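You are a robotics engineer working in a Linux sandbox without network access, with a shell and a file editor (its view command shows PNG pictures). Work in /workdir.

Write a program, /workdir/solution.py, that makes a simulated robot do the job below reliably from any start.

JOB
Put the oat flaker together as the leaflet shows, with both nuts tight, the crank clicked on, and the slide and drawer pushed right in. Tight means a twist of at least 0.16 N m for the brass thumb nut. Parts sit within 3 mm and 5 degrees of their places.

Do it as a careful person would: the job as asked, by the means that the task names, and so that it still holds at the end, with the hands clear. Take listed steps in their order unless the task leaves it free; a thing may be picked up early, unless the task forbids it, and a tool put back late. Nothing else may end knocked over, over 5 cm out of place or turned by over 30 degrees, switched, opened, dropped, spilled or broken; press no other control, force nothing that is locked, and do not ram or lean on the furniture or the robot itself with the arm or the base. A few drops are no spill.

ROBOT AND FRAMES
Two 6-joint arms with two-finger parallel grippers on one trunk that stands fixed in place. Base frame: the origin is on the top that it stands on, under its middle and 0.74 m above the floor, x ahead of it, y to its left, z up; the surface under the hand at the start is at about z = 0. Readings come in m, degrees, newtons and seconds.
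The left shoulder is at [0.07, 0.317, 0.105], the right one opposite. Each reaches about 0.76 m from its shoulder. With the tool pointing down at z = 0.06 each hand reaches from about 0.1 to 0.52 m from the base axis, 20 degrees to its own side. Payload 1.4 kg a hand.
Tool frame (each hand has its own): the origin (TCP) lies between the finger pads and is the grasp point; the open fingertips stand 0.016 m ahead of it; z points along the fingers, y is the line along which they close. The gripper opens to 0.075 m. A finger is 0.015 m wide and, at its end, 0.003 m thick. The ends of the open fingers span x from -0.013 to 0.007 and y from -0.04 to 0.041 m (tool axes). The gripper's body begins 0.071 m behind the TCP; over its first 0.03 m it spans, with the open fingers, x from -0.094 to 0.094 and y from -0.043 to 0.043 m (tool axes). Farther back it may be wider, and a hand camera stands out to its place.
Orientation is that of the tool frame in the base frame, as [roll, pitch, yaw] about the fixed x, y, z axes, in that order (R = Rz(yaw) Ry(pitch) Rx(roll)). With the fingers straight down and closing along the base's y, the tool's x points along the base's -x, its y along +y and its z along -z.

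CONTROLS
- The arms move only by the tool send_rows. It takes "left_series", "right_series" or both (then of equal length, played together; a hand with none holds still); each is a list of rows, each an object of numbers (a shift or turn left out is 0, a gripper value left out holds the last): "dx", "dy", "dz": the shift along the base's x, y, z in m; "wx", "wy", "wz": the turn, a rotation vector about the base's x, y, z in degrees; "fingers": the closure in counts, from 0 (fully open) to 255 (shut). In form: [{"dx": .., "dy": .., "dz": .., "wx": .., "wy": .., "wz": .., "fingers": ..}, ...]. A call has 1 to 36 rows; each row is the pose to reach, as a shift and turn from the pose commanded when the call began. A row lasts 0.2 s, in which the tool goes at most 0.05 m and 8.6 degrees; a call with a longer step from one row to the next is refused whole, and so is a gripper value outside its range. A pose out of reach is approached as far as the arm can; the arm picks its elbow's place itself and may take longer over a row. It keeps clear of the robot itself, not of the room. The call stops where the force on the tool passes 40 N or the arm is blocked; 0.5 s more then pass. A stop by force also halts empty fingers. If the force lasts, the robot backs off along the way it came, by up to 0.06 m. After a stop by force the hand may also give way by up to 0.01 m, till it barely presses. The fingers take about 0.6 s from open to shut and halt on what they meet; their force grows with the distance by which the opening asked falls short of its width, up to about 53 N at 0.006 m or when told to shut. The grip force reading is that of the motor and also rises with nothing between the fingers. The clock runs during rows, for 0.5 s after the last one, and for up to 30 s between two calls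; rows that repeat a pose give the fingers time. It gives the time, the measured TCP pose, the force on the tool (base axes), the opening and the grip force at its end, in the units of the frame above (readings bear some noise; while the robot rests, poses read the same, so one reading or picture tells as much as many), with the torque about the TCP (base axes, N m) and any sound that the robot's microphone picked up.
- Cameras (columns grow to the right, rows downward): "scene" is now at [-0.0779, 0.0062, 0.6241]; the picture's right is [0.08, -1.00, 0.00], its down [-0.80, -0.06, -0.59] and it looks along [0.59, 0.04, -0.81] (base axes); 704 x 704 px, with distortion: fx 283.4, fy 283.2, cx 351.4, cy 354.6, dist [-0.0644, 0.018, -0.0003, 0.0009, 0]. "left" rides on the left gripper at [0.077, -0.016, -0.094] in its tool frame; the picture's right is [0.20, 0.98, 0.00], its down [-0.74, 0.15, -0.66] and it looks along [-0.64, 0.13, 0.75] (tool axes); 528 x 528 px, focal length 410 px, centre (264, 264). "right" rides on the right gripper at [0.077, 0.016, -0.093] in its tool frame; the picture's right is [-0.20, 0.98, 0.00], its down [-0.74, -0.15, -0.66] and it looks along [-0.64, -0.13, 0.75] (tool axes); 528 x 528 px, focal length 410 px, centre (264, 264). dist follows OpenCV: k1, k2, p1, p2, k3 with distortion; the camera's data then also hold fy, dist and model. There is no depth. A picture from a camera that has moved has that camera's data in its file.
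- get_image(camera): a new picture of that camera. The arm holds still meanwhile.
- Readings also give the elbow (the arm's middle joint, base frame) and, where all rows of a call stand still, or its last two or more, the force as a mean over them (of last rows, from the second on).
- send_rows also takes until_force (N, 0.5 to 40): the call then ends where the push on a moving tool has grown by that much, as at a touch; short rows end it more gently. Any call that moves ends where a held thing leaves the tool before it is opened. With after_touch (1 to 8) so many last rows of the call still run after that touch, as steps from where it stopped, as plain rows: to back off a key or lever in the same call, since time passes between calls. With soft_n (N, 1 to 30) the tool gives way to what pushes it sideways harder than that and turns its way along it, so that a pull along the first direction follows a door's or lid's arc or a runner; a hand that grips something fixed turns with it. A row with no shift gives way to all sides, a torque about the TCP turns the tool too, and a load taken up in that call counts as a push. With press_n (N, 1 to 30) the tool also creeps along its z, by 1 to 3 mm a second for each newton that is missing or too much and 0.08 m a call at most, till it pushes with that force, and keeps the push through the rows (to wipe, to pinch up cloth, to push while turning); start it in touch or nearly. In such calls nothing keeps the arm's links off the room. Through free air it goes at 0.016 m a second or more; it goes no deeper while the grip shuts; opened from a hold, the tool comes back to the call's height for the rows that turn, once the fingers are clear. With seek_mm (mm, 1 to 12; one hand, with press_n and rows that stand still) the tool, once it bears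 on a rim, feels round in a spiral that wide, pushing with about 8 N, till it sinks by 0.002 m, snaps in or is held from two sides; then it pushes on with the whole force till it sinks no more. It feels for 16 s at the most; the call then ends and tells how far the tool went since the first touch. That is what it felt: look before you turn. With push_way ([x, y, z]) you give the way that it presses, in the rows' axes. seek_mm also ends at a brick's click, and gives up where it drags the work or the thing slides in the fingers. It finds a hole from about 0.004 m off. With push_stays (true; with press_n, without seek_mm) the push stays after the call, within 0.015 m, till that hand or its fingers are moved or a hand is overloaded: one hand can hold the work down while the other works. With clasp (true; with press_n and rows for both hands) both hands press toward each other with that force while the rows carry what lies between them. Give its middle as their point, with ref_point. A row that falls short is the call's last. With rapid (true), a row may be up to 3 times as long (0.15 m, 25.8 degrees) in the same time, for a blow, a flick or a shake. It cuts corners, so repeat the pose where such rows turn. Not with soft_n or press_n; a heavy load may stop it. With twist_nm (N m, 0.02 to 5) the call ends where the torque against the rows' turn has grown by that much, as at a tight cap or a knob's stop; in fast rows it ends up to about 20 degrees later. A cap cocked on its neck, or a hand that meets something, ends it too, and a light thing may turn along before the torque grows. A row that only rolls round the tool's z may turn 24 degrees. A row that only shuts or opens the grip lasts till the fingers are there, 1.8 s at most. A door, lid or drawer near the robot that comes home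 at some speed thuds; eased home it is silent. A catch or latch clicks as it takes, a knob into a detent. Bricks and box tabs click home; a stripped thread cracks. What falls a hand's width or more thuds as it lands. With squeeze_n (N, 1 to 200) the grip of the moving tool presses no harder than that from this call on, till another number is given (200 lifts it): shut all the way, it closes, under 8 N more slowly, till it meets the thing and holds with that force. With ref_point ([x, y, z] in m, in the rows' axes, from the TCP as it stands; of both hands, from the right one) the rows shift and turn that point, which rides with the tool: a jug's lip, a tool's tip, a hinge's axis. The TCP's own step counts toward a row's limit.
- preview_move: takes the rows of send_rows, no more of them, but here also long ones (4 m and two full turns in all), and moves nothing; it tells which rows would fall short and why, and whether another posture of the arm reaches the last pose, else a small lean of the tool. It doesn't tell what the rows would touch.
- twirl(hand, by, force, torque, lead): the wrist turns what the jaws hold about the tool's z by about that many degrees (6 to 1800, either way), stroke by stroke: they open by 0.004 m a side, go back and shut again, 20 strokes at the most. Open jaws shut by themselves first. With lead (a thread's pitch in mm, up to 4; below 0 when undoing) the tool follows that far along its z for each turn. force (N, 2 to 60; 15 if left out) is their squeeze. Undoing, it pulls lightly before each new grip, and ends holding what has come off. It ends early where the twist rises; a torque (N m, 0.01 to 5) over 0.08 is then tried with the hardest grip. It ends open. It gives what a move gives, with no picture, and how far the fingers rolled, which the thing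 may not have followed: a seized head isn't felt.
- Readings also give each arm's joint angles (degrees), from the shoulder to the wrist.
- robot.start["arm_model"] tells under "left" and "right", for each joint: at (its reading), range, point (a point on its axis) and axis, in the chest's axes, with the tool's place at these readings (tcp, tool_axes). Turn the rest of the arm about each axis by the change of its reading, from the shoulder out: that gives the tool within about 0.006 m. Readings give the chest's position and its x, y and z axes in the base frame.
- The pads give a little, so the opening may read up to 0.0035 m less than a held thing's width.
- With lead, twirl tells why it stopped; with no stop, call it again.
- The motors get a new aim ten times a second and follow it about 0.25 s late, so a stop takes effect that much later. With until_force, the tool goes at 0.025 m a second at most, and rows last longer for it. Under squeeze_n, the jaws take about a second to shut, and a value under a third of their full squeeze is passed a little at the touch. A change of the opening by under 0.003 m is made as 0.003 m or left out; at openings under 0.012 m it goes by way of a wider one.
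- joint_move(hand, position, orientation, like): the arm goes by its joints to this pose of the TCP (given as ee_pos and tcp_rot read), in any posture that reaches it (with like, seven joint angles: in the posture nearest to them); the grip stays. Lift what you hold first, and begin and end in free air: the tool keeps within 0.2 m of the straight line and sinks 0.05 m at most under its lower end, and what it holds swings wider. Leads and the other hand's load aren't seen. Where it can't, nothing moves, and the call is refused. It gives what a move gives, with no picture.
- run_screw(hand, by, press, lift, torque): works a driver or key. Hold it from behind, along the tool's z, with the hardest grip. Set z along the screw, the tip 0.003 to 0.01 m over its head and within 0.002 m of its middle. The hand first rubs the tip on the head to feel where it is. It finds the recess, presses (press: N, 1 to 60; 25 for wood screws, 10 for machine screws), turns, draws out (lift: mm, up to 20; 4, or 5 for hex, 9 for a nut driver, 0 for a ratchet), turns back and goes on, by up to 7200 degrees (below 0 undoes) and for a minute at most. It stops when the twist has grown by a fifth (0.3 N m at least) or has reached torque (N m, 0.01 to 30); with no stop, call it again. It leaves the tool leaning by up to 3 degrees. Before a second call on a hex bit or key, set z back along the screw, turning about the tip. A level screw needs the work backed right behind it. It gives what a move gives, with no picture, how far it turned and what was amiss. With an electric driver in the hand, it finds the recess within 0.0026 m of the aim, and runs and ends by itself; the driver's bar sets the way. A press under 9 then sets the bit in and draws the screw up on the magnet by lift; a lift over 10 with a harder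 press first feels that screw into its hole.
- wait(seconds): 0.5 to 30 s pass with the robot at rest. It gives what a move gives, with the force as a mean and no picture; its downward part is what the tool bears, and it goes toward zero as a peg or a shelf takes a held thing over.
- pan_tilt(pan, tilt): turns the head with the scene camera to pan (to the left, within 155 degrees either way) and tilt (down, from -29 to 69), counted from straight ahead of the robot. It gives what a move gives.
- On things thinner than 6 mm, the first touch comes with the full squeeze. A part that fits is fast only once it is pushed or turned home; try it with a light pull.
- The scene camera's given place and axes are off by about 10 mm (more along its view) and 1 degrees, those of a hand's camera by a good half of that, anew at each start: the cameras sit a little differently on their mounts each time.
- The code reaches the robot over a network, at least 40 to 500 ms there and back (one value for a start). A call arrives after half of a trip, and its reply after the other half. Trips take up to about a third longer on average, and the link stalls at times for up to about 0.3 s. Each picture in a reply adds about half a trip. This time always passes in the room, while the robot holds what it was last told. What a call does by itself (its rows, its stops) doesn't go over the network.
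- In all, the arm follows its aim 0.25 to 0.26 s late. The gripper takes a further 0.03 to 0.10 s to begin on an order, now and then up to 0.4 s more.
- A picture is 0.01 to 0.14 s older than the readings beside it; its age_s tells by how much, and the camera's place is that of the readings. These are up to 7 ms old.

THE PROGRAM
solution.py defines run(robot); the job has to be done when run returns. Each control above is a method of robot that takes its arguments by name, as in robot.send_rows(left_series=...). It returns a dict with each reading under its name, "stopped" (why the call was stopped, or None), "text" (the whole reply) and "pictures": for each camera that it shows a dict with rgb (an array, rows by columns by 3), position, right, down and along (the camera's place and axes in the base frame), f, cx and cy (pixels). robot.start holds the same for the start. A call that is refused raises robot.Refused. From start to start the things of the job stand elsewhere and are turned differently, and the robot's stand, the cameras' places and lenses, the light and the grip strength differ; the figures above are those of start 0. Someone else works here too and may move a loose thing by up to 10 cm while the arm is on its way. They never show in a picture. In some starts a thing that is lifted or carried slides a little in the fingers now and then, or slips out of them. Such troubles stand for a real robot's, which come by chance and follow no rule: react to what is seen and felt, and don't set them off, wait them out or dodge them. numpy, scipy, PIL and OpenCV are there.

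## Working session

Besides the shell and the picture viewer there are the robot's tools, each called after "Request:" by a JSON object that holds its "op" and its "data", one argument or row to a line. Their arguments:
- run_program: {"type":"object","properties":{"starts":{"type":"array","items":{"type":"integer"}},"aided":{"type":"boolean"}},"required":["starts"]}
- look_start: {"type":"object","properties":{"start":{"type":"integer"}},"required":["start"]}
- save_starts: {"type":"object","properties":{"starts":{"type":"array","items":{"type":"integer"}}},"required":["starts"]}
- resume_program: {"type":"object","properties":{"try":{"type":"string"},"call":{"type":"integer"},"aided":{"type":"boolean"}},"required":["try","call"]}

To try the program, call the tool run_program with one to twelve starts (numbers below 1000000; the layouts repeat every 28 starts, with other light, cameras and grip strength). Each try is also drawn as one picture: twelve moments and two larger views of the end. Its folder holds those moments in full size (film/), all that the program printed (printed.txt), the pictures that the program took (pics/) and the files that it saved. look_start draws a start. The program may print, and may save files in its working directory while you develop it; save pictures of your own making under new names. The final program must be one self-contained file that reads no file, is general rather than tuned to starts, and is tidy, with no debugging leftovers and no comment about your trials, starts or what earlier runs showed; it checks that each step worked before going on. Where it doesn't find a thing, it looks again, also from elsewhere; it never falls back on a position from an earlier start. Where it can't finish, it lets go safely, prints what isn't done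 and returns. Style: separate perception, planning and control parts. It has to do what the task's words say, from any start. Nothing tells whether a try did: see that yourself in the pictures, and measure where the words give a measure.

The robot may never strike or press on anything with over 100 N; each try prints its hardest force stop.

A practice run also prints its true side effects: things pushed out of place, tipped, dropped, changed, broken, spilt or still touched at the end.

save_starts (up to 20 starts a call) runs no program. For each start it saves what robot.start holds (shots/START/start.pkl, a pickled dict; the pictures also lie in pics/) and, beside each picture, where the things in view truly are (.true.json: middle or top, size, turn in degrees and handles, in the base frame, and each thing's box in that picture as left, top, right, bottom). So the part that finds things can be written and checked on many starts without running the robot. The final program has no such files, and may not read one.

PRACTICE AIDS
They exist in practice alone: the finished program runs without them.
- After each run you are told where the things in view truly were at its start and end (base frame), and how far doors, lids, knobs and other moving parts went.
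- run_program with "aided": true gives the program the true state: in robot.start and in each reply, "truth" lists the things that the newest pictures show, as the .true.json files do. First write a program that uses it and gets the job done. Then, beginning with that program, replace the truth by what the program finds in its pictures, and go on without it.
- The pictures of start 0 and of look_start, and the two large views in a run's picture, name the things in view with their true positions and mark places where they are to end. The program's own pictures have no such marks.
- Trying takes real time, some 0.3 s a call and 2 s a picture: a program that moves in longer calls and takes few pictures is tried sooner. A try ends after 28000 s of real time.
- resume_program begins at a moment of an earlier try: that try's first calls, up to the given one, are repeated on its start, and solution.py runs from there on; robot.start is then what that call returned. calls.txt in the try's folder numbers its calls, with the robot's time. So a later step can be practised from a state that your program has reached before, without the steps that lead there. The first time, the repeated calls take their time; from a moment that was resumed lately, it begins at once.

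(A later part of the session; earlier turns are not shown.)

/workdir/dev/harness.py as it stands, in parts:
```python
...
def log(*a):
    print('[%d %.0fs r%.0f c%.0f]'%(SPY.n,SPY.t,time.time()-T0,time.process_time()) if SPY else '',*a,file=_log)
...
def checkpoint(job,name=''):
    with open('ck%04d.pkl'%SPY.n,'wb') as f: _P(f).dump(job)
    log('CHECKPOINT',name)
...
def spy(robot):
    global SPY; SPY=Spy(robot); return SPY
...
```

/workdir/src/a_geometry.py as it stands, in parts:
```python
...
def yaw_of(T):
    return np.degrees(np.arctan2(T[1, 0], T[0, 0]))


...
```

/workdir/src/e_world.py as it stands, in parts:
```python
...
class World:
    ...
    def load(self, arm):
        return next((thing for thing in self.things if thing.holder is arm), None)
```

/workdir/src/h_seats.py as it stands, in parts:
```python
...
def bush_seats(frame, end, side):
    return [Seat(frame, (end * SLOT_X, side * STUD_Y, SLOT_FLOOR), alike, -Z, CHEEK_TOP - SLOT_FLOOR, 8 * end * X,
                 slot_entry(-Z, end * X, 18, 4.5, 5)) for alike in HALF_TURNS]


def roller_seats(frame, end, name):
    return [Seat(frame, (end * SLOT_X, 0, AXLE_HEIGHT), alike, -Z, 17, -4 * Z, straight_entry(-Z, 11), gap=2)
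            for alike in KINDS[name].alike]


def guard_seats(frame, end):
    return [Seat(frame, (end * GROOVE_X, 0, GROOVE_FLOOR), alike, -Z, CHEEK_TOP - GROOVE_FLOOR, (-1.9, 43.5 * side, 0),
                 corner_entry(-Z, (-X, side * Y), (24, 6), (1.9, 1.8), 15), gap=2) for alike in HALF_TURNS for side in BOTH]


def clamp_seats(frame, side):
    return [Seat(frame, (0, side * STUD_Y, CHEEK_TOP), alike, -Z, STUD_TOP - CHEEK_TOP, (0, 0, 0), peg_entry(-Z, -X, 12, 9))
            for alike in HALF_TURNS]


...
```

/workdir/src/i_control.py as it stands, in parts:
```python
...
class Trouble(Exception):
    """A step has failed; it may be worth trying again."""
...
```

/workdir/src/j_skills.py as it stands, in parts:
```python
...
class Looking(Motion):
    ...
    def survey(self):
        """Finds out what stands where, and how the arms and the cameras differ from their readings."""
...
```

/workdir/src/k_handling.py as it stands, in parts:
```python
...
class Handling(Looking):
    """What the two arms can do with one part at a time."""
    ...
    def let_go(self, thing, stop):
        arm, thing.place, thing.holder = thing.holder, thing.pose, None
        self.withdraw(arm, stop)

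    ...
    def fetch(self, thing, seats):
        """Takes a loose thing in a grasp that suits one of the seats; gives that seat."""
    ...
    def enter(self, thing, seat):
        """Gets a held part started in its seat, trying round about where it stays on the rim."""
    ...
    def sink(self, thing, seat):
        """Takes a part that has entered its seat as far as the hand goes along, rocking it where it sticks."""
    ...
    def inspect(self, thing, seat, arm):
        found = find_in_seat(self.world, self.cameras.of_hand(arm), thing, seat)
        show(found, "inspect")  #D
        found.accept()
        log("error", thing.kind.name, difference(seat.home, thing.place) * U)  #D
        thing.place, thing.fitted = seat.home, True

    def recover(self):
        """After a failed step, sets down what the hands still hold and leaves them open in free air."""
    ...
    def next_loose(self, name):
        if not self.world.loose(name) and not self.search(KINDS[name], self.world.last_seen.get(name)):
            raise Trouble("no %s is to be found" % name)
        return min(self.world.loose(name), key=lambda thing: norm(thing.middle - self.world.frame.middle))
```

```bash
cd /workdir && cat src/i_control.py src/j_skills.py src/k_handling.py
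```

```text
# =====================================================================================
# Control: one arm, with its friction and its errors made up for
# =====================================================================================


class Trouble(Exception):
    """A step has failed; it may be worth trying again."""


class Arm:
    """Poses here are where the tool truly is, as far as the cameras have shown."""

    FRICTION = np.array([0.27, 0.33, 0.44, 0.38, 0.32, 0.26])
    BACKLASH = np.array([0.13, 0.02, 0.0, 0.0, 0.0, 0.02])
    STIFFNESS = np.array([80, 80, 80, 10, 10, 10.0])
    FULL_OPENING = 0.075

    def __init__(self, robot, side):
        self.robot, self.side = robot, side
        self.nominal = Kinematics(robot.start["arm_model"][side])
        self.kin = Kinematics(self.nominal.description, Kinematics.USUAL_ERRORS)
        self.heading, self.correction = np.zeros((2, 6))
        self.weight, self.centre = 0.0, np.zeros(3)
        self.note(robot.start)
        self.nominal_camera = self.camera = inverse(self.read_pose) @ camera_pose(robot.start["pictures"][side])
        self.command, self.aim, self.adrift = self.read_pose, self.joints, True

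    def note(self, reply):
        rotation = Rotation.from_euler("xyz", reply[self.side + "_tcp_rot"], degrees=True).as_matrix()
        self.read_pose = pose(reply[self.side + "_ee_pos"], rotation)
        self.force = np.array(reply[self.side + "_ft_force"])
        self.torque = np.array(reply[self.side + "_wrist_torque"])
        self.opening, self.reply = reply[self.side + "_width"], reply

    @property
    def joints(self):
        return self.nominal.solve(self.read_pose)[0][0] - self.BACKLASH * self.heading

    @property
    def pose(self):
        return displaced(self.kin.tool_pose(self.joints), self.correction)

    @property
    def goal(self):
        """The pose that the arm was last sent to."""
        return displaced(self.kin.tool_pose(self.aim), self.correction)

    def spheres(self, opening=None):
        opening = self.opening if opening is None else min(opening, self.FULL_OPENING)
        return hand_spheres(int(round(opening / MM)), int(self.nominal_camera[1, 3] / MM))

    def joints_for(self, poses):
        joints, slack = self.kin.solve([displaced(T, -self.correction) for T in poses])
        if slack.min() < -1:
            raise Trouble("the %s arm cannot reach" % self.side)
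        return joints

    def bracing(self, joints, force, point):
        """By how much the joints' commands must lead for a point of the tool to push with a force."""
        places = self.kin.chain(joints + np.vstack([np.zeros(6), 0.01 * np.eye(6)]))[0] @ np.r_[point, 1]
        levers = (places[1:, :3] - places[0, :3]) / np.radians(0.01)
        return np.degrees(levers @ force / self.STIFFNESS)

    def _commands(self, joints, leads):
        ahead = []
        for q, lead in zip(joints, leads):
            self.heading = np.clip(self.heading + (q - self.aim) / 0.12, -1, 1)
            self.aim = q
            ahead.append(q + self.FRICTION * self.heading + lead)
        commands = [self.command]
        for T in self.nominal.chain(ahead)[0]:
            commands += between(commands[-1], T, 0.049, 8.4)
        return commands[1:]

    def play(self, joints, opening=None, forces=None, point=(0, 0, 0), **options):
        """Leads the arm through rows of joints, pushing with the forces; gives the reason if it was stopped."""
        leads = np.zeros((len(joints), 6))
        if forces is not None:
            leads += [self.bracing(q, f, point) for q, f in zip(joints, np.broadcast_to(forces, (len(joints), 3)))]
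        if self.weight:
            leads += [self.bracing(q, self.weight * Z, self.centre) for q in joints]
        commands = self._commands(joints, leads)
        grip = {} if opening is None else {"fingers": float(np.clip(255 * (1 - opening / self.FULL_OPENING), 0, 255))}
        for first in range(0, len(commands), 36):
            part = commands[first:first + 36]
            rows = [dict(zip(("dx", "dy", "dz", "wx", "wy", "wz"), map(float, difference(self.command, T))), **grip)
                    for T in part]
            self.note(self.robot.send_rows(**{self.side + "_series": rows}, **options))
            self.command = part[-1]
            short = self.reply.get(self.side + " hand out of reach, approached as far as the arm can")
            if self.reply["stopped"] or short:
                self.take_reading_as_command()
                self.adrift = True
                return self.reply["stopped"] or short
        return None

    def take_reading_as_command(self):
        self.heading = np.zeros(6)
        self.command, self.aim = self.read_pose, self.joints

    def anchor(self):
        """In free air, names the commanded pose outright, since a stopped call leaves it in doubt."""
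        angles = Rotation.from_matrix(self.command[:3, :3]).as_euler("xyz", degrees=True)
        try:
            self.note(self.robot.joint_move(hand=self.side, position=self.command[:3, 3].tolist(), orientation=angles.tolist(),
                                            like=list(self.reply[self.side + "_joint angles"])))
            self.adrift = False
        except self.robot.Refused:
            pass

    def through(self, poses, **options):
        return self.play(self.joints_for(poses), **options)

    def line(self, T, step=0.02, **options):
        return self.through(between(self.goal, T, step, 300 * step), **options)

    def fingers(self, opening, **options):
        return self.play([self.aim], opening, **options)

    def settle(self, T, **options):
        """Moves straight to a pose, slowly at the end so that the joints do not overshoot."""
        step = difference(T, self.goal)
        length = max(norm(step[:3]), norm(step[3:]) / 400, 1e-6)
        left = [d for d in (0.0, 0.002, 0.005, 0.01, 0.018, *np.arange(0.03, length, 0.02)) if d < length]
        return self.through([displaced(T, step * d / length) for d in left[::-1]], **options)
# =====================================================================================
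# Control: travelling and looking
# =====================================================================================


ASIDE, BEHIND = (80, -25, 105, 60, 90, 0), (135, 20, 60, 80, 90, 0)


class Motion:
    """Takes the arms through free air."""

    def __init__(self, robot):
        self.robot = robot
        self.left, self.right = self.arms = Arm(robot, "left"), Arm(robot, "right")
        self.world = World(self.arms)
        self.margin, self.busy = 0.04, set()

    def carried_spheres(self, arm, opening=None):
        spheres, load = arm.spheres(max(arm.opening, opening or 0)), self.world.load(arm)
        spheres = spheres[(spheres[:, 3] > 0.0055) | (spheres[:, 2] > 0.012) | (np.abs(spheres[:, 2]) < 0.003)]
        if load is None:
            return spheres
        return np.vstack([spheres, np.c_[apply(load.grip, load.shape.spheres[:, :3]), load.shape.spheres[:, 3]]])

    def path(self, arm, joints, opening=None):
        planner = PathPlanner(Space(self.world, arm), self.carried_spheres(arm, opening))
        for margin in (self.margin, self.margin / 2):
            rows = planner.path(arm.aim, joints, margin)
            if rows is not None:
                return paced(arm.kin, rows, planner.room(rows))
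        return None

    def travel_joints(self, arm, joints, opening=None):
        rows = self.path(arm, joints, opening)
        if rows is None:
            raise Trouble("no free way for the %s arm" % arm.side)
        stopped = arm.play(rows, opening)
        if stopped:
            raise Trouble("the %s arm was stopped: %s" % (arm.side, stopped))
        if arm.adrift:
            arm.anchor()

    def travel(self, arm, T, opening=None):
        """Takes a hand to a pose; the other arm makes room unless it has a part to play."""
        other = self.world.other(arm)
        if other not in self.busy:
            self.park(other)
        if norm(difference(arm.goal, T) * [1, 1, 1, 0.003, 0.003, 0.003]) > 0.12:
            arm.correction = np.zeros(6)
        self.travel_joints(arm, arm.joints_for([T])[0], opening)

    def park(self, arm, postures=(ASIDE, BEHIND)):
        """Folds an arm away into the first of the postures, unless it is in one of them."""
        postures = [np.array(posture, float) * [1 if arm is self.left else -1, 1, 1, 1, 1, 1] for posture in postures]
        if all(np.abs(arm.aim - joints).max() > 3 for joints in postures):
            arm.correction = np.zeros(6)
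            self.travel_joints(arm, postures[0])

    def rise(self):
        """Draws both hands up and back from where they begin, before anything is known of the table."""
        for arm in self.arms:
            arm.play(np.linspace(arm.aim, np.r_[arm.aim[0], ASIDE[1:]], 12)[1:], Arm.FULL_OPENING)
            self.park(arm, [BEHIND])

    def nearer_arms(self, point):
        return sorted(self.arms, key=lambda arm: norm(arm.kin.mount[:3, 3] - point))


class Looking(Motion):
    """Brings the cameras to bear on things."""

    def __init__(self, robot):
        super().__init__(robot)
        self.cameras = Cameras(robot, self.world)

    def look(self, arm, target, distance, elevation, azimuth=None, skip=()):
        """A picture of the target by a hand's camera, or None if that hand has no view of it."""
        opening = None if self.world.load(arm) else Arm.FULL_OPENING
        for T in viewpoints(self.world, arm, target, distance, elevation, azimuth, self.margin, skip):
            try:
                self.travel(arm, T, opening)
            except Trouble:
                continue
            return self.cameras.of_hand(arm)
        return None

    def overview(self, pan=0):
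        for arm in self.arms:
            self.park(arm, [BEHIND])
        return self.cameras.of_head(pan)

    def survey(self):
        """Finds out what stands where, and how the arms and the cameras differ from their readings."""
        self.rise()
        for pan in (0, 25, -25):
            picture = self.overview(pan)
            Stocktaking(self.world, picture).find_all()
            if all(self.world.named(kind.name) for kind in KINDS.values()):
                break
        if not self.world.named("frame"):
            raise Trouble("the frame is not to be seen")
        self.world.frame = self.world.named("frame")[0]
        self.world.things.append(obstacle(shift(self.world.table[1, 0]), (40, 100), (-900, 900), (0, 900)))
        self.calibrate()
        self.cameras.align_head(picture)

    def calibrate(self):
        """Looks at the frame from several sides with each hand, to learn where the hands truly are."""
        calibration, frame = Calibration(self.world), self.world.frame
        for arm, side in zip(self.arms, BOTH):
            self.margin, mounted = 0.045, 0.0
            for distance, elevation, azimuth in ((0.26, 35, 45), (0.2, 25, 80), (0.2, 55, 120), (0.2, 15, 15),
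                                                 (0.3, 55, 70), (0.17, 25, 45), (0.2, 50, 0)):
                picture = self.look(arm, apply(frame.place, [0, 0, 0.09]), distance, elevation, -side * azimuth, [frame])
                if picture is None:
                    continue
                if mounted < 0.85:
                    mounted, arm.camera = max((mounted, arm.camera), camera_on_hand(arm, picture), key=lambda p: p[0])
                    picture = self.cameras.of_hand(arm)
                spreads = np.array([0.008] * 3 + [2.5] * 3)
                support, T = find_anyhow(picture, FRAME, inverse(picture.pose) @ frame.place, spreads, 90)
                if support > 0.55:
                    calibration.add(arm, T)
                    self.margin = 0.035
            if len(calibration.sightings[arm]) < 3:
                raise Trouble("the %s hand cannot make out the frame" % arm.side)
        self.margin = 0.02

    def locate(self, thing, reach=0.03):
        """Looks at a loose thing from nearby, and fixes its pose and those of its neighbours."""
        for arm in self.nearer_arms(thing.middle):
            picture = self.look(arm, thing.middle, 0.14 + 1.5 * thing.shape.radius, 50, skip=[thing])
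            if picture is None:
                continue
            found = find_on_table(self.world, picture, thing, thing.kind.yaws(thing.place, 7.5), reach)
            if found: show(found, "locate " + thing.kind.name)  #D
            if found and found.support[thing] > 0.5:
                found.accept()
                self.refresh_near(picture, thing)
                return True
        return False

    def refresh_near(self, picture, thing):
        for other in self.world.things:
            loose = other.kind.name in KINDS and other is not self.world.frame and not other.fitted and not other.holder
            if loose and other is not thing and norm(other.middle - thing.middle) < other.shape.radius + 0.15:
                found = Adjustment(self.world, [picture], {other: ON_TABLE}, reaches=(24, 10, 5, 3, 2, 2))
                if found.support[other] > 0.55 and found.count[other] > 40:
                    other.place = found.poses[other]

    def search(self, kind, last_seen=None):
        """Looks for a missing thing: where it was last seen, from the head, and behind what stands tall."""
        count = len(self.world.named(kind.name))

        def found_in(picture):
            if picture is not None:
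                Stocktaking(self.world, picture).find([kind], tumbled=True, least=0.9)
            return len(self.world.named(kind.name)) > count

        def found_near(spot):
            return any(found_in(self.look(arm, spot * [1, 1, 0] + 0.02 * Z, 0.28, 65)) for arm in self.nearer_arms(spot))

        picture = self.overview()
        if found_in(picture) or last_seen is not None and found_near(last_seen):
            return True
        tall = [thing for thing in self.world.things if thing.kind.name in KINDS and 0.04 < thing.top < 0.26]
        tops = [thing.middle * [1, 1, 0] + Z * thing.top for thing in sorted(tall, key=lambda each: -each.top)]
        return any(found_near(picture.on_table(picture.project(apply(inverse(picture.pose), top)))) for top in tops)

    def sight(self, thing, anchored=True):
        """Fixes where a held thing is in the hand and, near the flaker, where the hand is."""
        anchors = [self.world.frame] if anchored else []
        seen = find_in_hand(self.world, [self.cameras.of_hand(thing.holder)], thing, anchors)
        show(seen, "sight")  #D
        return seen.support[thing]
# =====================================================================================
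# Control: picking up, putting down and putting in
# =====================================================================================


class Handling(Looking):
    """What the two arms can do with one part at a time."""

    def pick(self, thing, move):
        arm, kind = move.arm, thing.kind
        grasp, width = kind.grasps[move.grasp], kind.widths[move.grasp]
        self.travel(arm, pose(move.source.way) @ thing.pose @ grasp, width + 2 * move.source.gap)
        found = Adjustment(self.world, [self.cameras.of_hand(arm)], {thing: ON_TABLE}, reaches=(24, 10, 5, 3, 2, 2))
        show(found, "before grasp")  #D
        if found.support[thing] < 0.4:
            raise Trouble("the %s is no longer where it lay" % kind.name)
        found.accept()
        arm.settle(thing.pose @ grasp)
        arm.fingers(0, squeeze_n=50)
        miss = difference(np.eye(4), inverse(arm.pose) @ thing.pose @ grasp)
        log("closed", arm.opening * 1e3, width * 1e3, miss * U, arm.force)  #D
        if not -0.004 < arm.opening - width < 0.003:
            self.withdraw(arm, move.source)
            raise Trouble("the fingers missed the %s" % kind.name)
        thing.holder = arm
        thing.grip = thing.grasped = displaced(np.eye(4), miss * [1, 0, 1, 0, 1, 0]) @ inverse(grasp)
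        self.lead(thing, between(thing.pose, pose(move.source.way) @ thing.pose, 0.012))
        log("lifted", (arm.joints - arm.aim + arm.FRICTION * 0), arm.bracing(arm.aim, -Z, apply(thing.grip, thing.shape.middle)), arm.force)  #D
        self.sight(thing, anchored=False)

    def withdraw(self, arm, stop):
        arm.fingers(arm.opening + 2 * stop.gap + 0.001)
        arm.line(pose(stop.way) @ arm.goal)

    def let_go(self, thing, stop):
        arm, thing.place, thing.holder = thing.holder, thing.pose, None
        self.withdraw(arm, stop)

    def put_down(self, thing, stop):
        arm = thing.holder
        self.travel(arm, stop.route[0] @ inverse(thing.grip))
        arm.line(lifted(stop.place, -0.002) @ inverse(thing.grip), step=0.01)
        self.let_go(thing, stop)
        thing.place = stop.place

    def fetch(self, thing, seats):
        """Takes a loose thing in a grasp that suits one of the seats; gives that seat."""
        for _ in range(5):
            if not self.locate(thing):
                self.world.lose(thing)
                raise Trouble("the %s is not where it lay" % thing.kind.name)
            moves = plan_moves(self.world, thing, seats)
            if moves is None:
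                raise Trouble("no hand can take the %s to its place" % thing.kind.name)
            log("moves", thing.kind.name, thing.middle * 1e3, [(m.arm.side, m.grasp, (m.target.place @ thing.kind.grasps[m.grasp])[:3, 2], m.target.place[:2, 3] * 1e3) for m in moves])  #D
            self.pick(thing, moves[0])
            if len(moves) == 1:
                return moves[0].target
            self.put_down(thing, moves[0].target)
        raise Trouble("the %s does not come to lie as needed" % thing.kind.name)

    def lead(self, thing, places, **options):
        """Leads a held thing through poses."""
        stopped = thing.holder.through([place @ inverse(thing.grip) for place in places], **options)
        if stopped:
            raise Trouble("the %s was stopped: %s" % (thing.kind.name, stopped))

    def enter(self, thing, seat):
        """Gets a held part started in its seat, trying round about where it stays on the rim."""
        arm, random = thing.holder, np.random.default_rng(0)
        self.travel(arm, seat.route[0] @ inverse(thing.grip))
        self.sight(thing)
        for attempt in range(12):
            aside = pose(np.cross(seat.inward, random.normal(0, min(attempt, 5) * 0.0002, 3)))
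            places = [aside @ seat.at(row) for row in seat.entry]
            arm.settle(places[0] @ inverse(thing.grip))
            self.sight(thing)
            log("hover", difference(places[0], thing.pose) * U)  #D
            self.lead(thing, places[1:])
            short = seat.out(thing.pose) - seat.out(places[-1])
            log("entered", attempt, "short %.1f" % (short * 1e3), difference(places[-1], thing.pose) * U, arm.force)  #D
            if short < 0.4 * (seat.depth - seat.out(places[-1])):
                return
            self.lead(thing, [pose(-0.006 * seat.inward) @ places[-2], pose(-0.006 * seat.inward) @ places[0]])
        raise Trouble("the %s does not go in" % thing.kind.name)

    def sink(self, thing, seat):
        """Takes a part that has entered its seat as far as the hand goes along, rocking it where it sticks."""
        goal = seat.out(seat.place)
        self.lead(thing, between(seat.out_by(seat.out(thing.pose)), seat.out_by(goal - 0.002), 0.005))
        for rocking in (1.5, 3, 3, 4, 4, 4):
            log("sunk", rocking, "short %.1f" % ((seat.out(thing.pose) - goal) * 1e3), difference(seat.place, thing.pose) * U, thing.holder.force)  #D
            if seat.out(thing.pose) < goal + 0.0012:
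                break
            deeper = seat.out_by(max(goal - 0.002, seat.out(thing.pose) - 0.008))
            self.lead(thing, [displaced(deeper, np.r_[0, 0, 0, sign * rocking * axis]) for axis in seat.axes.T for sign in BOTH]
                      + between(deeper, seat.out_by(max(goal - 0.002, seat.out(deeper) - 0.005)), 0.005))
        self.lead(thing, [seat.out_by(seat.out(thing.pose))])

    def inspect(self, thing, seat, arm):
        found = find_in_seat(self.world, self.cameras.of_hand(arm), thing, seat)
        show(found, "inspect")  #D
        found.accept()
        log("error", thing.kind.name, difference(seat.home, thing.place) * U)  #D
        thing.place, thing.fitted = seat.home, True

    def recover(self):
        """After a failed step, sets down what the hands still hold and leaves them open in free air."""
        for arm in self.arms:
            thing = self.world.load(arm)
            if thing and arm.opening < 0.0015 + 0.3 * thing.kind.widths.min() or thing and "left the tool" in arm.reply["text"]:
                self.world.lose(thing)
                arm.fingers(0.01)
            elif thing:
                arm.line(lifted(arm.goal, 0.02))
                self.set_aside(thing)

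    def set_aside(self, thing):
        arm = thing.holder
        grasping = Grasping(self.world, arm, thing)
        grasp = int(np.argmin(np.abs(thing.kind.grasps - inverse(thing.grip)).sum(axis=(1, 2))))
        for stop in sorted(table_halts(self.world, thing), key=lambda each: grasping.costs(each)[grasp]):
            grasping.check(stop, grasp)
            if np.isfinite(grasping.costs(stop)[grasp]):
                return self.put_down(thing, stop)
        raise Trouble("there is no room to put the %s down" % thing.kind.name)

    def next_loose(self, name):
        if not self.world.loose(name) and not self.search(KINDS[name], self.world.last_seen.get(name)):
            raise Trouble("no %s is to be found" % name)
        return min(self.world.loose(name), key=lambda thing: norm(thing.middle - self.world.frame.middle))
```

```bash
cd /workdir && cat dev/harness.py dev/exp1.py dev/feas.py dev/logs.py dev/ov.py
```

```text
"""development only: loads src, logs, checkpoints, overlays"""
import os
os.environ['OMP_NUM_THREADS']=os.environ['OPENBLAS_NUM_THREADS']='1'
import glob, pickle, time, sys, json, traceback, io
for _f in sorted(glob.glob('/workdir/src/*.py')): exec(compile(open(_f).read(),_f,'exec'))
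cv2.setNumThreads(1)
np.set_printoptions(precision=2,suppress=True,linewidth=170)
_log=open('log.txt','a',buffering=1); T0=time.time(); U=np.array([1e3,1e3,1e3,1,1,1])
class Spy:
    def __init__(s,robot,n=0): s._r=robot; s.start=robot.start; s.n=n; s.Refused=robot.Refused; s.t=0; s.last_truth=[]; s.keep(robot.start)
    def keep(s,r):
        s.t=r.get('t',s.t)
        if r.get('truth'): s.last_truth=r['truth']
    def __getattr__(s,name):
        f=getattr(s._r,name)
        def g(**k):
            r=f(**k); s.n+=1; s.keep(r); s.last=r
            extra={a:b for a,b in k.items() if 'series' not in a and a!='camera'}
            if r.get('stopped') or 'out of reach' in r.get('text','') or 'sound' in r.get('text','').lower() or VERBOSE and extra: log('  call',name,extra,'stopped:',r.get('stopped'),'|',' / '.join(l for l in r['text'].split('\n') if not l.startswith(('left_','right_','chest','head','t:','truth','left joints','right joints')))[:500])
            return r
        return g
SPY=None; VERBOSE=False
def log(*a):
    print('[%d %.0fs r%.0f c%.0f]'%(SPY.n,SPY.t,time.time()-T0,time.process_time()) if SPY else '',*a,file=_log)
def overlay(items,size=None,gamma=0.75):
    pic=items[0][0]; pts=[pic.project(apply(T,sh.points[visible_edges(pic,sh,T,o)])) for _,sh,T,o in items]
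    k=1.5; box=np.array([0,0,pic.size])
    if size and len(pts[0]):
        lo,hi=pts[0].min(0),pts[0].max(0); w=max((hi-lo).max()*1.5+30,160); box=np.array([*((lo+hi)/2-w/2),w]); k=size/w
    n=size or int(box[2]*k); M=np.array([[k,0,-box[0]*k],[0,k,-box[1]*k]])
    im=(255*(np.clip(cv2.warpAffine(pic.rgb,M,(n,n),flags=cv2.INTER_CUBIC),0,255)/255)**gamma).astype(np.uint8)
    for P,c in zip(pts,[(0,255,0),(0,255,255),(255,255,0),(255,0,255)]*9):
        for p in (P-box[:2])*k: cv2.circle(im,(int(p[0]*8),int(p[1]*8)),6,c,-1,cv2.LINE_AA,3)
    return im[::-1,::-1].copy() if pic.size==528 else im
def show(adj,name,size=None):
    items=adj.fit.items
    for i,pic in enumerate(dict.fromkeys(it[0] for it in items)):
        cv2.imwrite('o%04d_%s%s.jpg'%(SPY.n,name.replace(' ','_'),'_b'*i),overlay([it for it in items if it[0] is pic],size)[...,::-1])
    log('  fit',name,' '.join('%s %.2f/%d'%(t.kind.name,adj.support[t],adj.count[t]) for t in adj.things),'x',(adj.fit.x.reshape(-1,6)*U).round(1).tolist())
class _P(pickle.Pickler):
    def persistent_id(s,o):
        if isinstance(o,Spy): return ('robot',)
        if isinstance(o,Kind) and KINDS.get(o.name) is o: return ('kind',o.name)
        if isinstance(o,Shape):
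            for k in KINDS.values():
                if k.shape is o: return ('shape',k.name)
        if isinstance(o,type) and globals().get(o.__name__) is o and o.__module__ not in sys.builtin_module_names and o.__name__ in OWN: return ('class',o.__name__)
class _U(pickle.Unpickler):
    def persistent_load(s,p): return {'robot':lambda:SPY,'kind':lambda:KINDS[p[1]],'shape':lambda:KINDS[p[1]].shape,'class':lambda:globals()[p[1]]}[p[0]]()
import re
OWN={m for _f in glob.glob('/workdir/src/*.py') for m in re.findall(r'^class (\w+)',open(_f).read(),re.M)}
def checkpoint(job,name=''):
    with open('ck%04d.pkl'%SPY.n,'wb') as f: _P(f).dump(job)
    log('CHECKPOINT',name)
def restore(path):
    SPY.n=int(path[-8:-4]); return _U(open(path,'rb')).load()
def start_number(): return int(re.findall(r'start(\d+)',os.getcwd())[0])
def spy(robot):
    global SPY; SPY=Spy(robot); return SPY
NAMES={'bronze bush':'bush','long roller':'long roller','short roller':'short roller','clear guard':'guard','bearing clamp':'clamp','oat hopper':'hopper','feed slide':'slide','hopper lid':'lid','flake drawer':'drawer','brass thumb nut':'nut','flaker crank':'crank'}
def truth_in_frame(job,name):
    F=inverse(job.world.frame.place)
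    return [((apply(F,t['centre'])*1e3).round(1).tolist(),round(t['yaw']),t['tilt']) for t in getattr(SPY,'last_truth',[]) if NAMES.get(t['name'])==name]
exec(open('/workdir/dev/harness.py').read())
def put_in(s,name,seats):
    for _ in range(4):
        try:
            th=s.next_loose(name); seat=s.fetch(th,seats); a=th.holder
            s.enter(th,seat); s.sink(th,seat); s.let_go(th,seat); s.inspect(th,seat,a); checkpoint(s,name); return
        except Trouble as e:
            log('TROUBLE',e); s.recover()
    raise Trouble('gave up')
def run(robot):
    robot=spy(robot); s=Handling(robot); w=s.world
    try:
        s.survey(); log('frame',w.frame.place[:2,3]*1e3,yaw_of(w.frame.place)); checkpoint(s,'calibrated'); F=w.frame.place
        for end in BOTH:
            for side in BOTH: put_in(s,'bush',bush_seats(F,end,side))
        put_in(s,'short roller',roller_seats(F,1,KINDS['short roller']))
        put_in(s,'long roller',roller_seats(F,-1,KINDS['long roller']))
    except Exception: log(traceback.format_exc())
"""feas.py steps [starts]: plans every move offline from the true layout"""
import os; os.chdir('/tmp')
exec(open('/workdir/dev/harness.py').read())
class R: pass
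FR=pickle.load(open('/workdir/dev/frames.pkl','rb'))
def layout(st):
    f=f'/workdir/dev/cache/lay{st}.pkl'; rb=R(); rb.start=pickle.load(open(f'/workdir/shots/{st}/start.pkl','rb')); s=Handling(rb); w=s.world
    if not os.path.exists(f):
        Stocktaking(w,s.cameras._with_hands(Picture(rb.start['pictures']['scene']))).find_all(); L=[(t.kind.name,t.place) for t in w.things if t.kind.name in ('leaflet','bowl')]
        seen=[]
        for j in glob.glob(f'/workdir/shots/{st}/pics/*.true.json'):
            seen+=[t for t in json.load(open(j))['things'] if t['name'] in NAMES and not any(t['centre']==u['centre'] for u in seen)]
        for t in seen:
            k=KINDS[NAMES[t['name']]]; yaw=t['yaw']+90 if 'roller' not in k.name and k.name!='crank' else wrap(t['yaw'],180) if 'roller' in k.name else wrap(t['yaw'],90)
            T=k.at(np.array(t['centre']),yaw,k.lying[0]); T[2,3]+=t['centre'][2]-apply(T,k.shape.middle)[2]; L.append((k.name,T))
            for stand,mem in STANDS.items():
                if k.name==mem[0][0] and stand not in dict(L):
                    o=[u for u in seen if NAMES[u['name']]==mem[1][0] and u is not t]
                    if o: L.append((stand,flat_pose(*(np.add(t['centre'],o[0]['centre'])/2)[:2],yaw)))
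        os.makedirs('/workdir/dev/cache',exist_ok=True); pickle.dump(L,open(f,'wb')); return layout(st)
    for n,T in pickle.load(open(f,'rb')): w.add(n,T)
    w.frame=w.add('frame',flat_pose(*FR[st][:2,3],yaw_of(FR[st]))); w.things.append(obstacle(shift(.74),(40,100),(-900,900),(0,900)))
    for a,sg in zip(s.arms,BOTH): a.read_pose=a.nominal.tool_pose(np.array(ASIDE)*[sg,1,1,1,1,1]); a.aim=a.joints
    return s
def steps(F):
    H=F@shift(z=GUARD_TOP*MM)
    return [('bush',bush_seats(F,e,d)) for e in BOTH for d in BOTH]+[(n,roller_seats(F,e,n)) for n,e in (('short roller',1),('long roller',-1))]+[('guard',guard_seats(F,e)) for e in BOTH]+[('clamp',clamp_seats(F,e)) for e in BOTH]+[('nut',nut_seats(F,e)) for e in BOTH]+[('crank',crank_seats(F)),('hopper',hopper_seats(F)),('slide',slide_seats(H)),('drawer',drawer_seats(F)),('lid',lid_seats(H))]
if __name__=='__main__':
  sel=sys.argv[1].split(','); V=len(sys.argv)>2
  for st in map(int,sys.argv[2].split(',')) if V else range(28):
    s=layout(st); w=s.world; out=[]; t0=time.time()
    for name,seats in steps(w.frame.place):
        th=min(w.loose(name),key=lambda t:norm(t.middle-w.frame.middle)) if w.loose(name) else None
        if sel==['all'] or name.split()[-1] in sel:
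            ms=plan_moves(w,th,seats) if th else None
            out.append(name[:2]+':'+('?' if th is None else 'XX' if ms is None else ''.join(m.arm.side[0] for m in ms)))
            if V and ms: print('  ',name,[(m.arm.side,((m.source.place@th.kind.grasps[m.grasp])[:3,2]).round(1).tolist(),((m.target.place@th.kind.grasps[m.grasp])[:3,2]).round(1).tolist()) for m in ms])
        th=th or w.add(name,seats[0].home); th.place,th.fitted=seats[0].home,True
    print(st,'y%+.2f'%w.frame.place[1,3],' '.join(out),'%.0fs'%(time.time()-t0),flush=True)
"""logs.py run regex [width]: matching log lines of all starts of a run"""
import sys,glob,re
run=sys.argv[1]
if run=='-': run=sorted(glob.glob('/workdir/runs/*/'))[-1].split('/')[-2][:3]
for D in sorted(glob.glob(f'/workdir/runs/{run}*/')):
    print('==',D.split('/')[-2])
    for l in open(D+'log.txt'):
        if re.search(sys.argv[2],l): print(re.sub(r' r\d+ c\d+\]',']',re.sub(r' +',' ',l.rstrip())).replace('array(','').replace('[ ','[')[:int(sys.argv[3]) if len(sys.argv)>3 else 150])
"""ov.py run cols size pattern... : sheet of overlays"""
import sys,glob,cv2,numpy as np,os
run=sys.argv[1]; D=sorted(glob.glob('/workdir/runs/*/'))[-1] if run=='-' else sorted(glob.glob(f'/workdir/runs/{run}*/'))[0]
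cols,size=int(sys.argv[2]),int(sys.argv[3]); ims=[]
for p in sys.argv[4:]:
    p,*box=p.split(':')
    for f in sorted(glob.glob(D+p+'*.jpg')+glob.glob(D+p+'*.png')):
        im=cv2.imread(f)
        if f.endswith(('left.png','right.png')): im=im[::-1,::-1]
        if box: x,y,w=[int(float(v)*im.shape[0]) for v in box[0].split(',')]; im=im[y:y+w,x:x+w]
        im=cv2.resize(im,(size,size),interpolation=cv2.INTER_AREA if size<im.shape[0] else cv2.INTER_CUBIC); cv2.putText(im,os.path.basename(f)[:-4],(4,16),0,.5,(0,255,255),1); ims.append(im)
ims=ims[:24]
while len(ims)%cols: ims.append(np.zeros_like(ims[0]))
cv2.imwrite('/workdir/view/a.png',np.vstack([np.hstack(ims[i:i+cols]) for i in range(0,len(ims),cols)]))
```

View /workdir/start0/pics/000_scene.png

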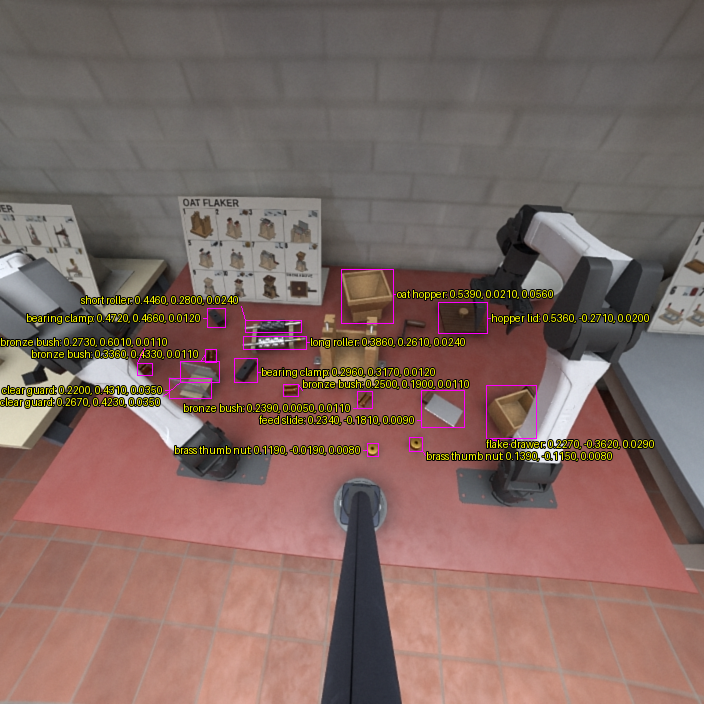

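```bash
cd /workdir && ls view runs | head -120; cat shots/0/pics/*scene.true.json | python -c "
import json,sys
d=json.load(sys.stdin)
for t in d['things']: print({k:v for k,v in t.items() if k!='box'})
print([k for k in d])"
```

```text
runs:
003_start1
004_start0
005_start0
006_start0
007_start2
008_start1
008_start2
008_start3
009_start1
010_start1
011_start1
012_start1
013_start1
014_start0
014_start13
014_start16
014_start17
014_start2
014_start21
014_start25
014_start4
014_start7
014_start9
015_start0
015_start13
015_start16
015_start21
015_start7
016_start16
016_start21
017_start0
017_start16
017_start21
017_start7

view:
a.png
b.png
c.png
s0.png
starts0.png
starts1.png
starts2.png
starts3.png
{'name': 'bronze bush', 'centre': [0.239, 0.005, 0.011], 'size': [0.031, 0.022, 0.022], 'yaw': -32.0, 'tilt': 0, 'foot_top_z': [0.0, 0.022]}
{'name': 'bronze bush', 'centre': [0.336, 0.433, 0.011], 'size': [0.031, 0.022, 0.022], 'yaw': -167.0, 'tilt': 0, 'foot_top_z': [0.0, 0.022]}
{'name': 'bronze bush', 'centre': [0.25, 0.19, 0.011], 'size': [0.031, 0.022, 0.022], 'yaw': -81.0, 'tilt': 0, 'foot_top_z': [0.0, 0.022]}
{'name': 'bronze bush', 'centre': [0.273, 0.601, 0.011], 'size': [0.031, 0.022, 0.022], 'yaw': -26.0, 'tilt': 0, 'foot_top_z': [0.0, 0.022]}
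{'name': 'long roller', 'centre': [0.386, 0.261, 0.024], 'size': [0.03, 0.03, 0.172], 'yaw': -168.0, 'tilt': 90, 'foot_top_z': [0.006, 0.042]}
{'name': 'short roller', 'centre': [0.446, 0.28, 0.024], 'size': [0.03, 0.03, 0.16], 'yaw': 12.0, 'tilt': 90, 'foot_top_z': [0.006, 0.042]}
{'name': 'clear guard', 'centre': [0.22, 0.431, 0.035], 'size': [0.087, 0.004, 0.06], 'yaw': -99.0, 'tilt': 0, 'foot_top_z': [0.005, 0.065], 'handles': [[0.22, 0.431, 0.055]]}
{'name': 'bearing clamp', 'centre': [0.472, 0.466, 0.012], 'size': [0.024, 0.062, 0.024], 'yaw': -42.0, 'tilt': 0, 'foot_top_z': [0.0, 0.025]}
{'name': 'clear guard', 'centre': [0.267, 0.423, 0.035], 'size': [0.087, 0.004, 0.06], 'yaw': -99.0, 'tilt': 0, 'foot_top_z': [0.005, 0.065], 'handles': [[0.267, 0.423, 0.055]]}
{'name': 'bearing clamp', 'centre': [0.296, 0.317, 0.012], 'size': [0.024, 0.062, 0.024], 'yaw': 73.0, 'tilt': 0, 'foot_top_z': [0.0, 0.025]}
{'name': 'oat hopper', 'centre': [0.539, 0.021, 0.056], 'size': [0.12, 0.12, 0.112], 'yaw': -166.0, 'tilt': 0, 'foot_top_z': [0.0, 0.112], 'handles': [[0.525, 0.076, 0.105]]}
{'name': 'feed slide', 'centre': [0.234, -0.181, 0.009], 'size': [0.051, 0.094, 0.018], 'yaw': 147.0, 'tilt': 0, 'foot_top_z': [0.0, 0.018], 'handles': [[0.255, -0.149, 0.011]]}
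{'name': 'hopper lid', 'centre': [0.536, -0.271, 0.02], 'size': [0.122, 0.122, 0.039], 'yaw': -86.0, 'tilt': 0, 'foot_top_z': [0.0, 0.039], 'handles': [[0.536, -0.271, 0.034]]}
{'name': 'flake drawer', 'centre': [0.227, -0.362, 0.029], 'size': [0.092, 0.12, 0.057], 'yaw': 21.0, 'tilt': 0, 'foot_top_z': [0.0, 0.057], 'handles': [[0.247, -0.414, 0.03]]}
{'name': 'brass thumb nut', 'centre': [0.119, -0.019, 0.008], 'size': [0.024, 0.023, 0.016], 'yaw': 84.0, 'tilt': 0, 'foot_top_z': [0.0, 0.016]}
{'name': 'brass thumb nut', 'centre': [0.139, -0.115, 0.008], 'size': [0.024, 0.023, 0.016], 'yaw': 13.0, 'tilt': 0, 'foot_top_z': [0.0, 0.016]}
['time_s', 'things']
```

```bash
cd /workdir && ls runs/005_start0/pics runs/006_start0 runs/004_start0/pics runs/004_start0| tr '\n' ' ' | cut -c1-2500; python dev/feas.py crank,drawer 0
```

```text
runs/004_start0: calls.txt film film.png pics printed.txt solution.py  runs/004_start0/pics: 000_left.json 000_left.png 000_right.json 000_right.png 000_scene.json 000_scene.png 003_left.json 003_left.png 006_left.json 006_left.png 008_left.json 008_left.png 010_left.json 010_left.png 012_left.json 012_left.png 014_left.json 014_left.png 017_left.json 017_left.png  runs/005_start0/pics: 000_left.json 000_left.png 000_right.json 000_right.png 000_scene.json 000_scene.png 005_left.json 005_left.png 007_left.json 007_left.png 010_left.json 010_left.png 012_left.json 012_left.png 015_left.json 015_left.png 020_right.json 020_right.png  runs/006_start0: calls.txt film film.png pics printed.txt solution.py v01_frame_left.pkl v01_frame_left.png v02_frame_left.pkl v02_frame_left.png v03_frame_left.pkl v03_frame_left.png v04_frame_left.pkl v04_frame_left.png v05_roller_left.pkl v05_roller_left.png v06_roller_left.pkl v06_roller_left.png v07_roller_left.pkl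 v07_roller_left.png v08_clamp_left.pkl v08_clamp_left.png v09_clamp_left.pkl v09_clamp_left.png v10_bush_left.pkl v10_bush_left.png v11_bush_left.pkl v11_bush_left.png v12_bush_left.pkl v12_bush_left.png v13_bush_left.pkl v13_bush_left.png v14_guard_left.pkl v14_guard_left.png v15_guard_left.pkl v15_guard_left.png v16_frame_right.pkl v16_frame_right.png v17_frame_right.pkl v17_frame_right.png v18_hopper_right.pkl v18_hopper_right.png v19_hopper_right.pkl v19_hopper_right.png v20_hopper_right.pkl v20_hopper_right.png v21_crank_right.pkl v21_crank_right.png v22_crank_right.pkl v22_crank_right.png v23_slide_right.pkl v23_slide_right.png v24_slide_right.pkl v24_slide_right.png v25_slide_right.pkl v25_slide_right.png v26_nut_right.pkl v26_nut_right.png v27_drawer_right.pkl v27_drawer_right.png v28_drawer_right.pkl v28_drawer_right.png v29_drawer_right.pkl v29_drawer_right.png v30_lid_right.pkl v30_lid_right.png v31_hand_left.pkl v31_hand_left.png v32_hand_left.pkl v32_hand_left.png v33_hand_left.pkl v33_hand_left.png v34_hand_scene.pkl v34_hand_scene.png v35_hand_left.pkl v35_hand_left.png v36_hand_right.pkl v36_hand_right.png v37_hand_scene.pkl v37_hand_scene.png 
0 y+0.04 cr:? dr:XX 1s
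```

```bash
cd /workdir && python dev/ov.py 005 3 520 pics/005_left pics/007_left pics/010_left pics/012_left pics/015_left pics/020_right
```

```text
(no output)
```

View /workdir/view/a.png

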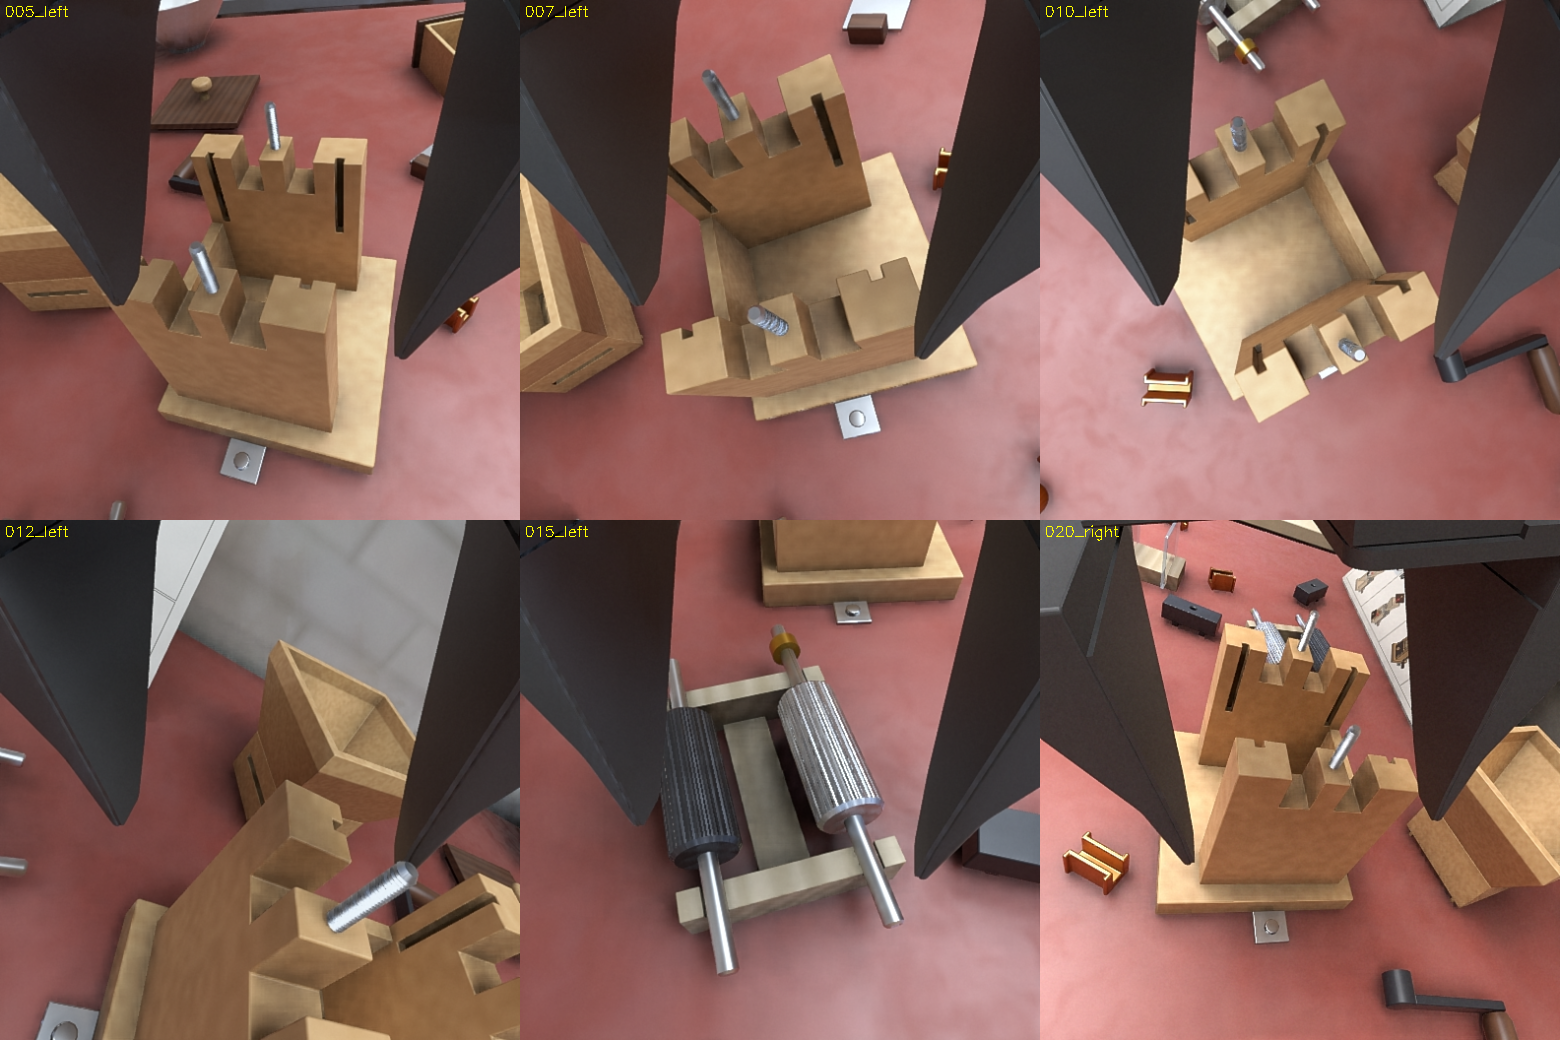

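```bash
cd /workdir && python dev/ov.py 004 3 520 pics/003_left pics/006_left pics/008_left pics/010_left pics/012_left pics/014_left
```

```text
(no output)
```

View /workdir/view/a.png

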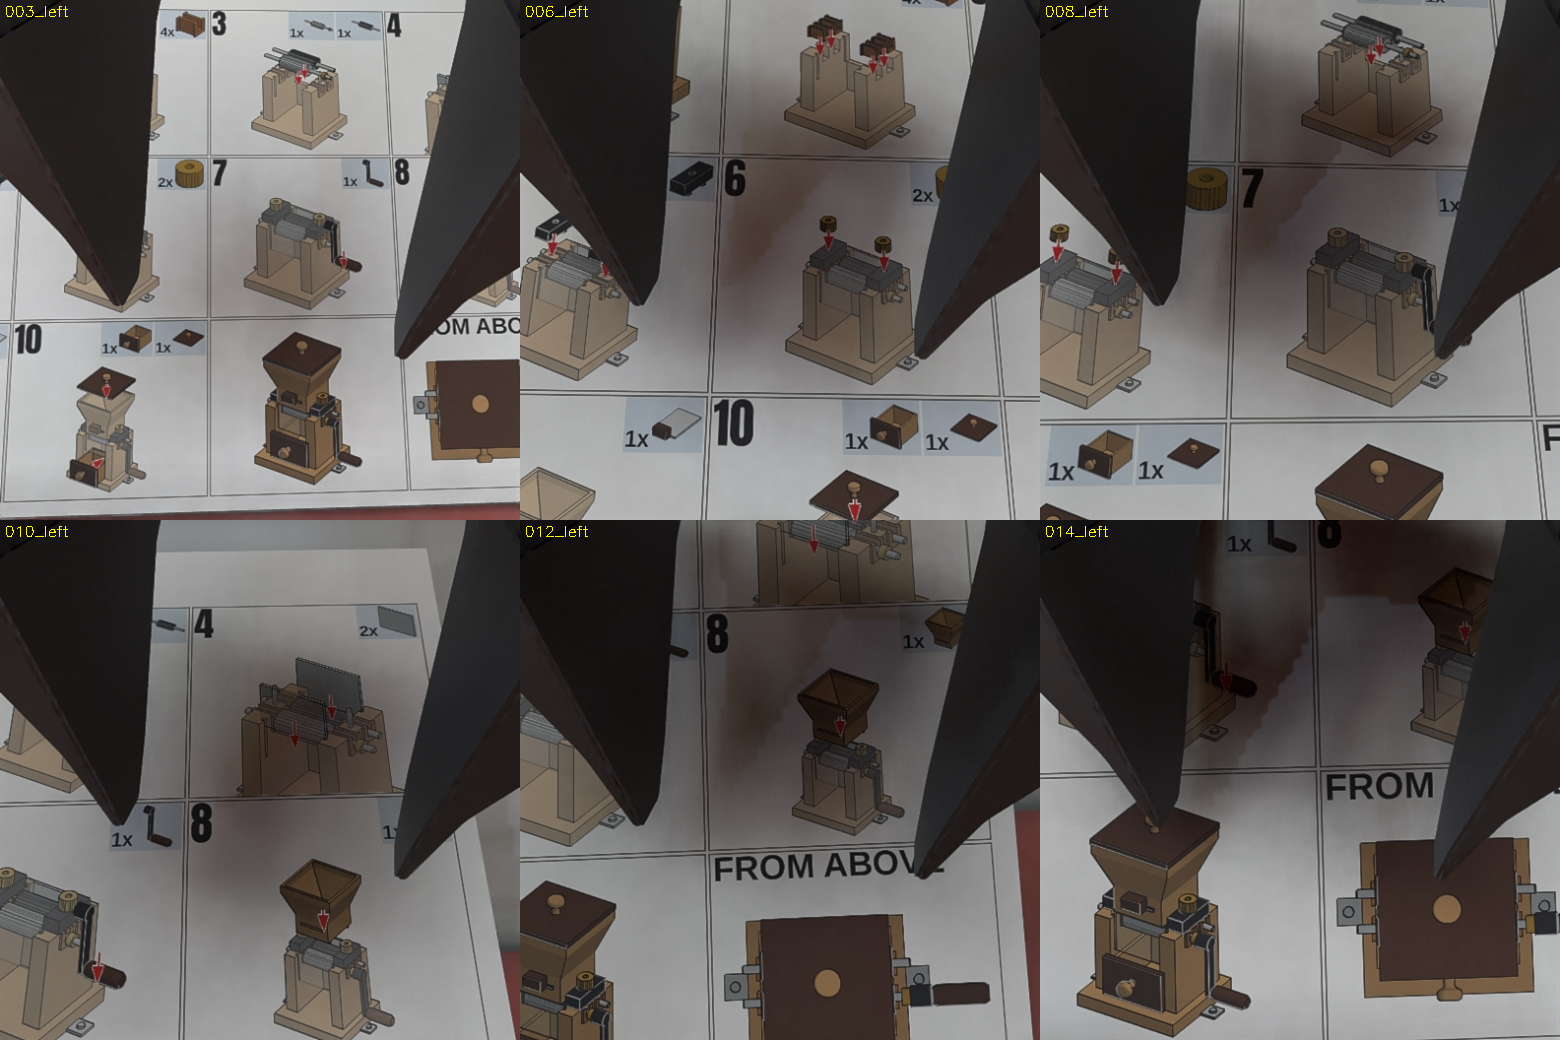

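```bash
cd /workdir && ls runs/017_start*/ck*; cat > dev/exp1.py <<'E'
exec(open('/workdir/dev/harness.py').read())
def put_in(s,name,seats):
    for _ in range(3):
        try:
            th=s.next_loose(name); seat=s.fetch(th,seats); a=th.holder
            s.enter(th,seat); s.sink(th,seat); s.let_go(th,seat); s.inspect(th,seat,a); checkpoint(s,name); return
        except Trouble as e:
            log('TROUBLE',e); s.recover()
    raise Trouble('gave up')
def run(robot):
    robot=spy(robot); s=Handling(robot); w=s.world
    try:
        s.survey(); log('frame',w.frame.place[:2,3]*1e3,yaw_of(w.frame.place)); checkpoint(s,'calibrated'); F=w.frame.place
        for end in BOTH:
            for side in BOTH: put_in(s,'bush',bush_seats(F,end,side))
        put_in(s,'short roller',roller_seats(F,1,'short roller'))
        put_in(s,'long roller',roller_seats(F,-1,'long roller'))
        for end in BOTH: put_in(s,'guard',guard_seats(F,end))
        for side in BOTH: put_in(s,'clamp',clamp_seats(F,side))
    except Exception: log(traceback.format_exc())
E
cat solution.py
```

```text
runs/017_start0/ck0039.pkl
runs/017_start16/ck0039.pkl
runs/017_start21/ck0039.pkl
runs/017_start7/ck0043.pkl
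exec(open('/workdir/dev/exp1.py').read())
```

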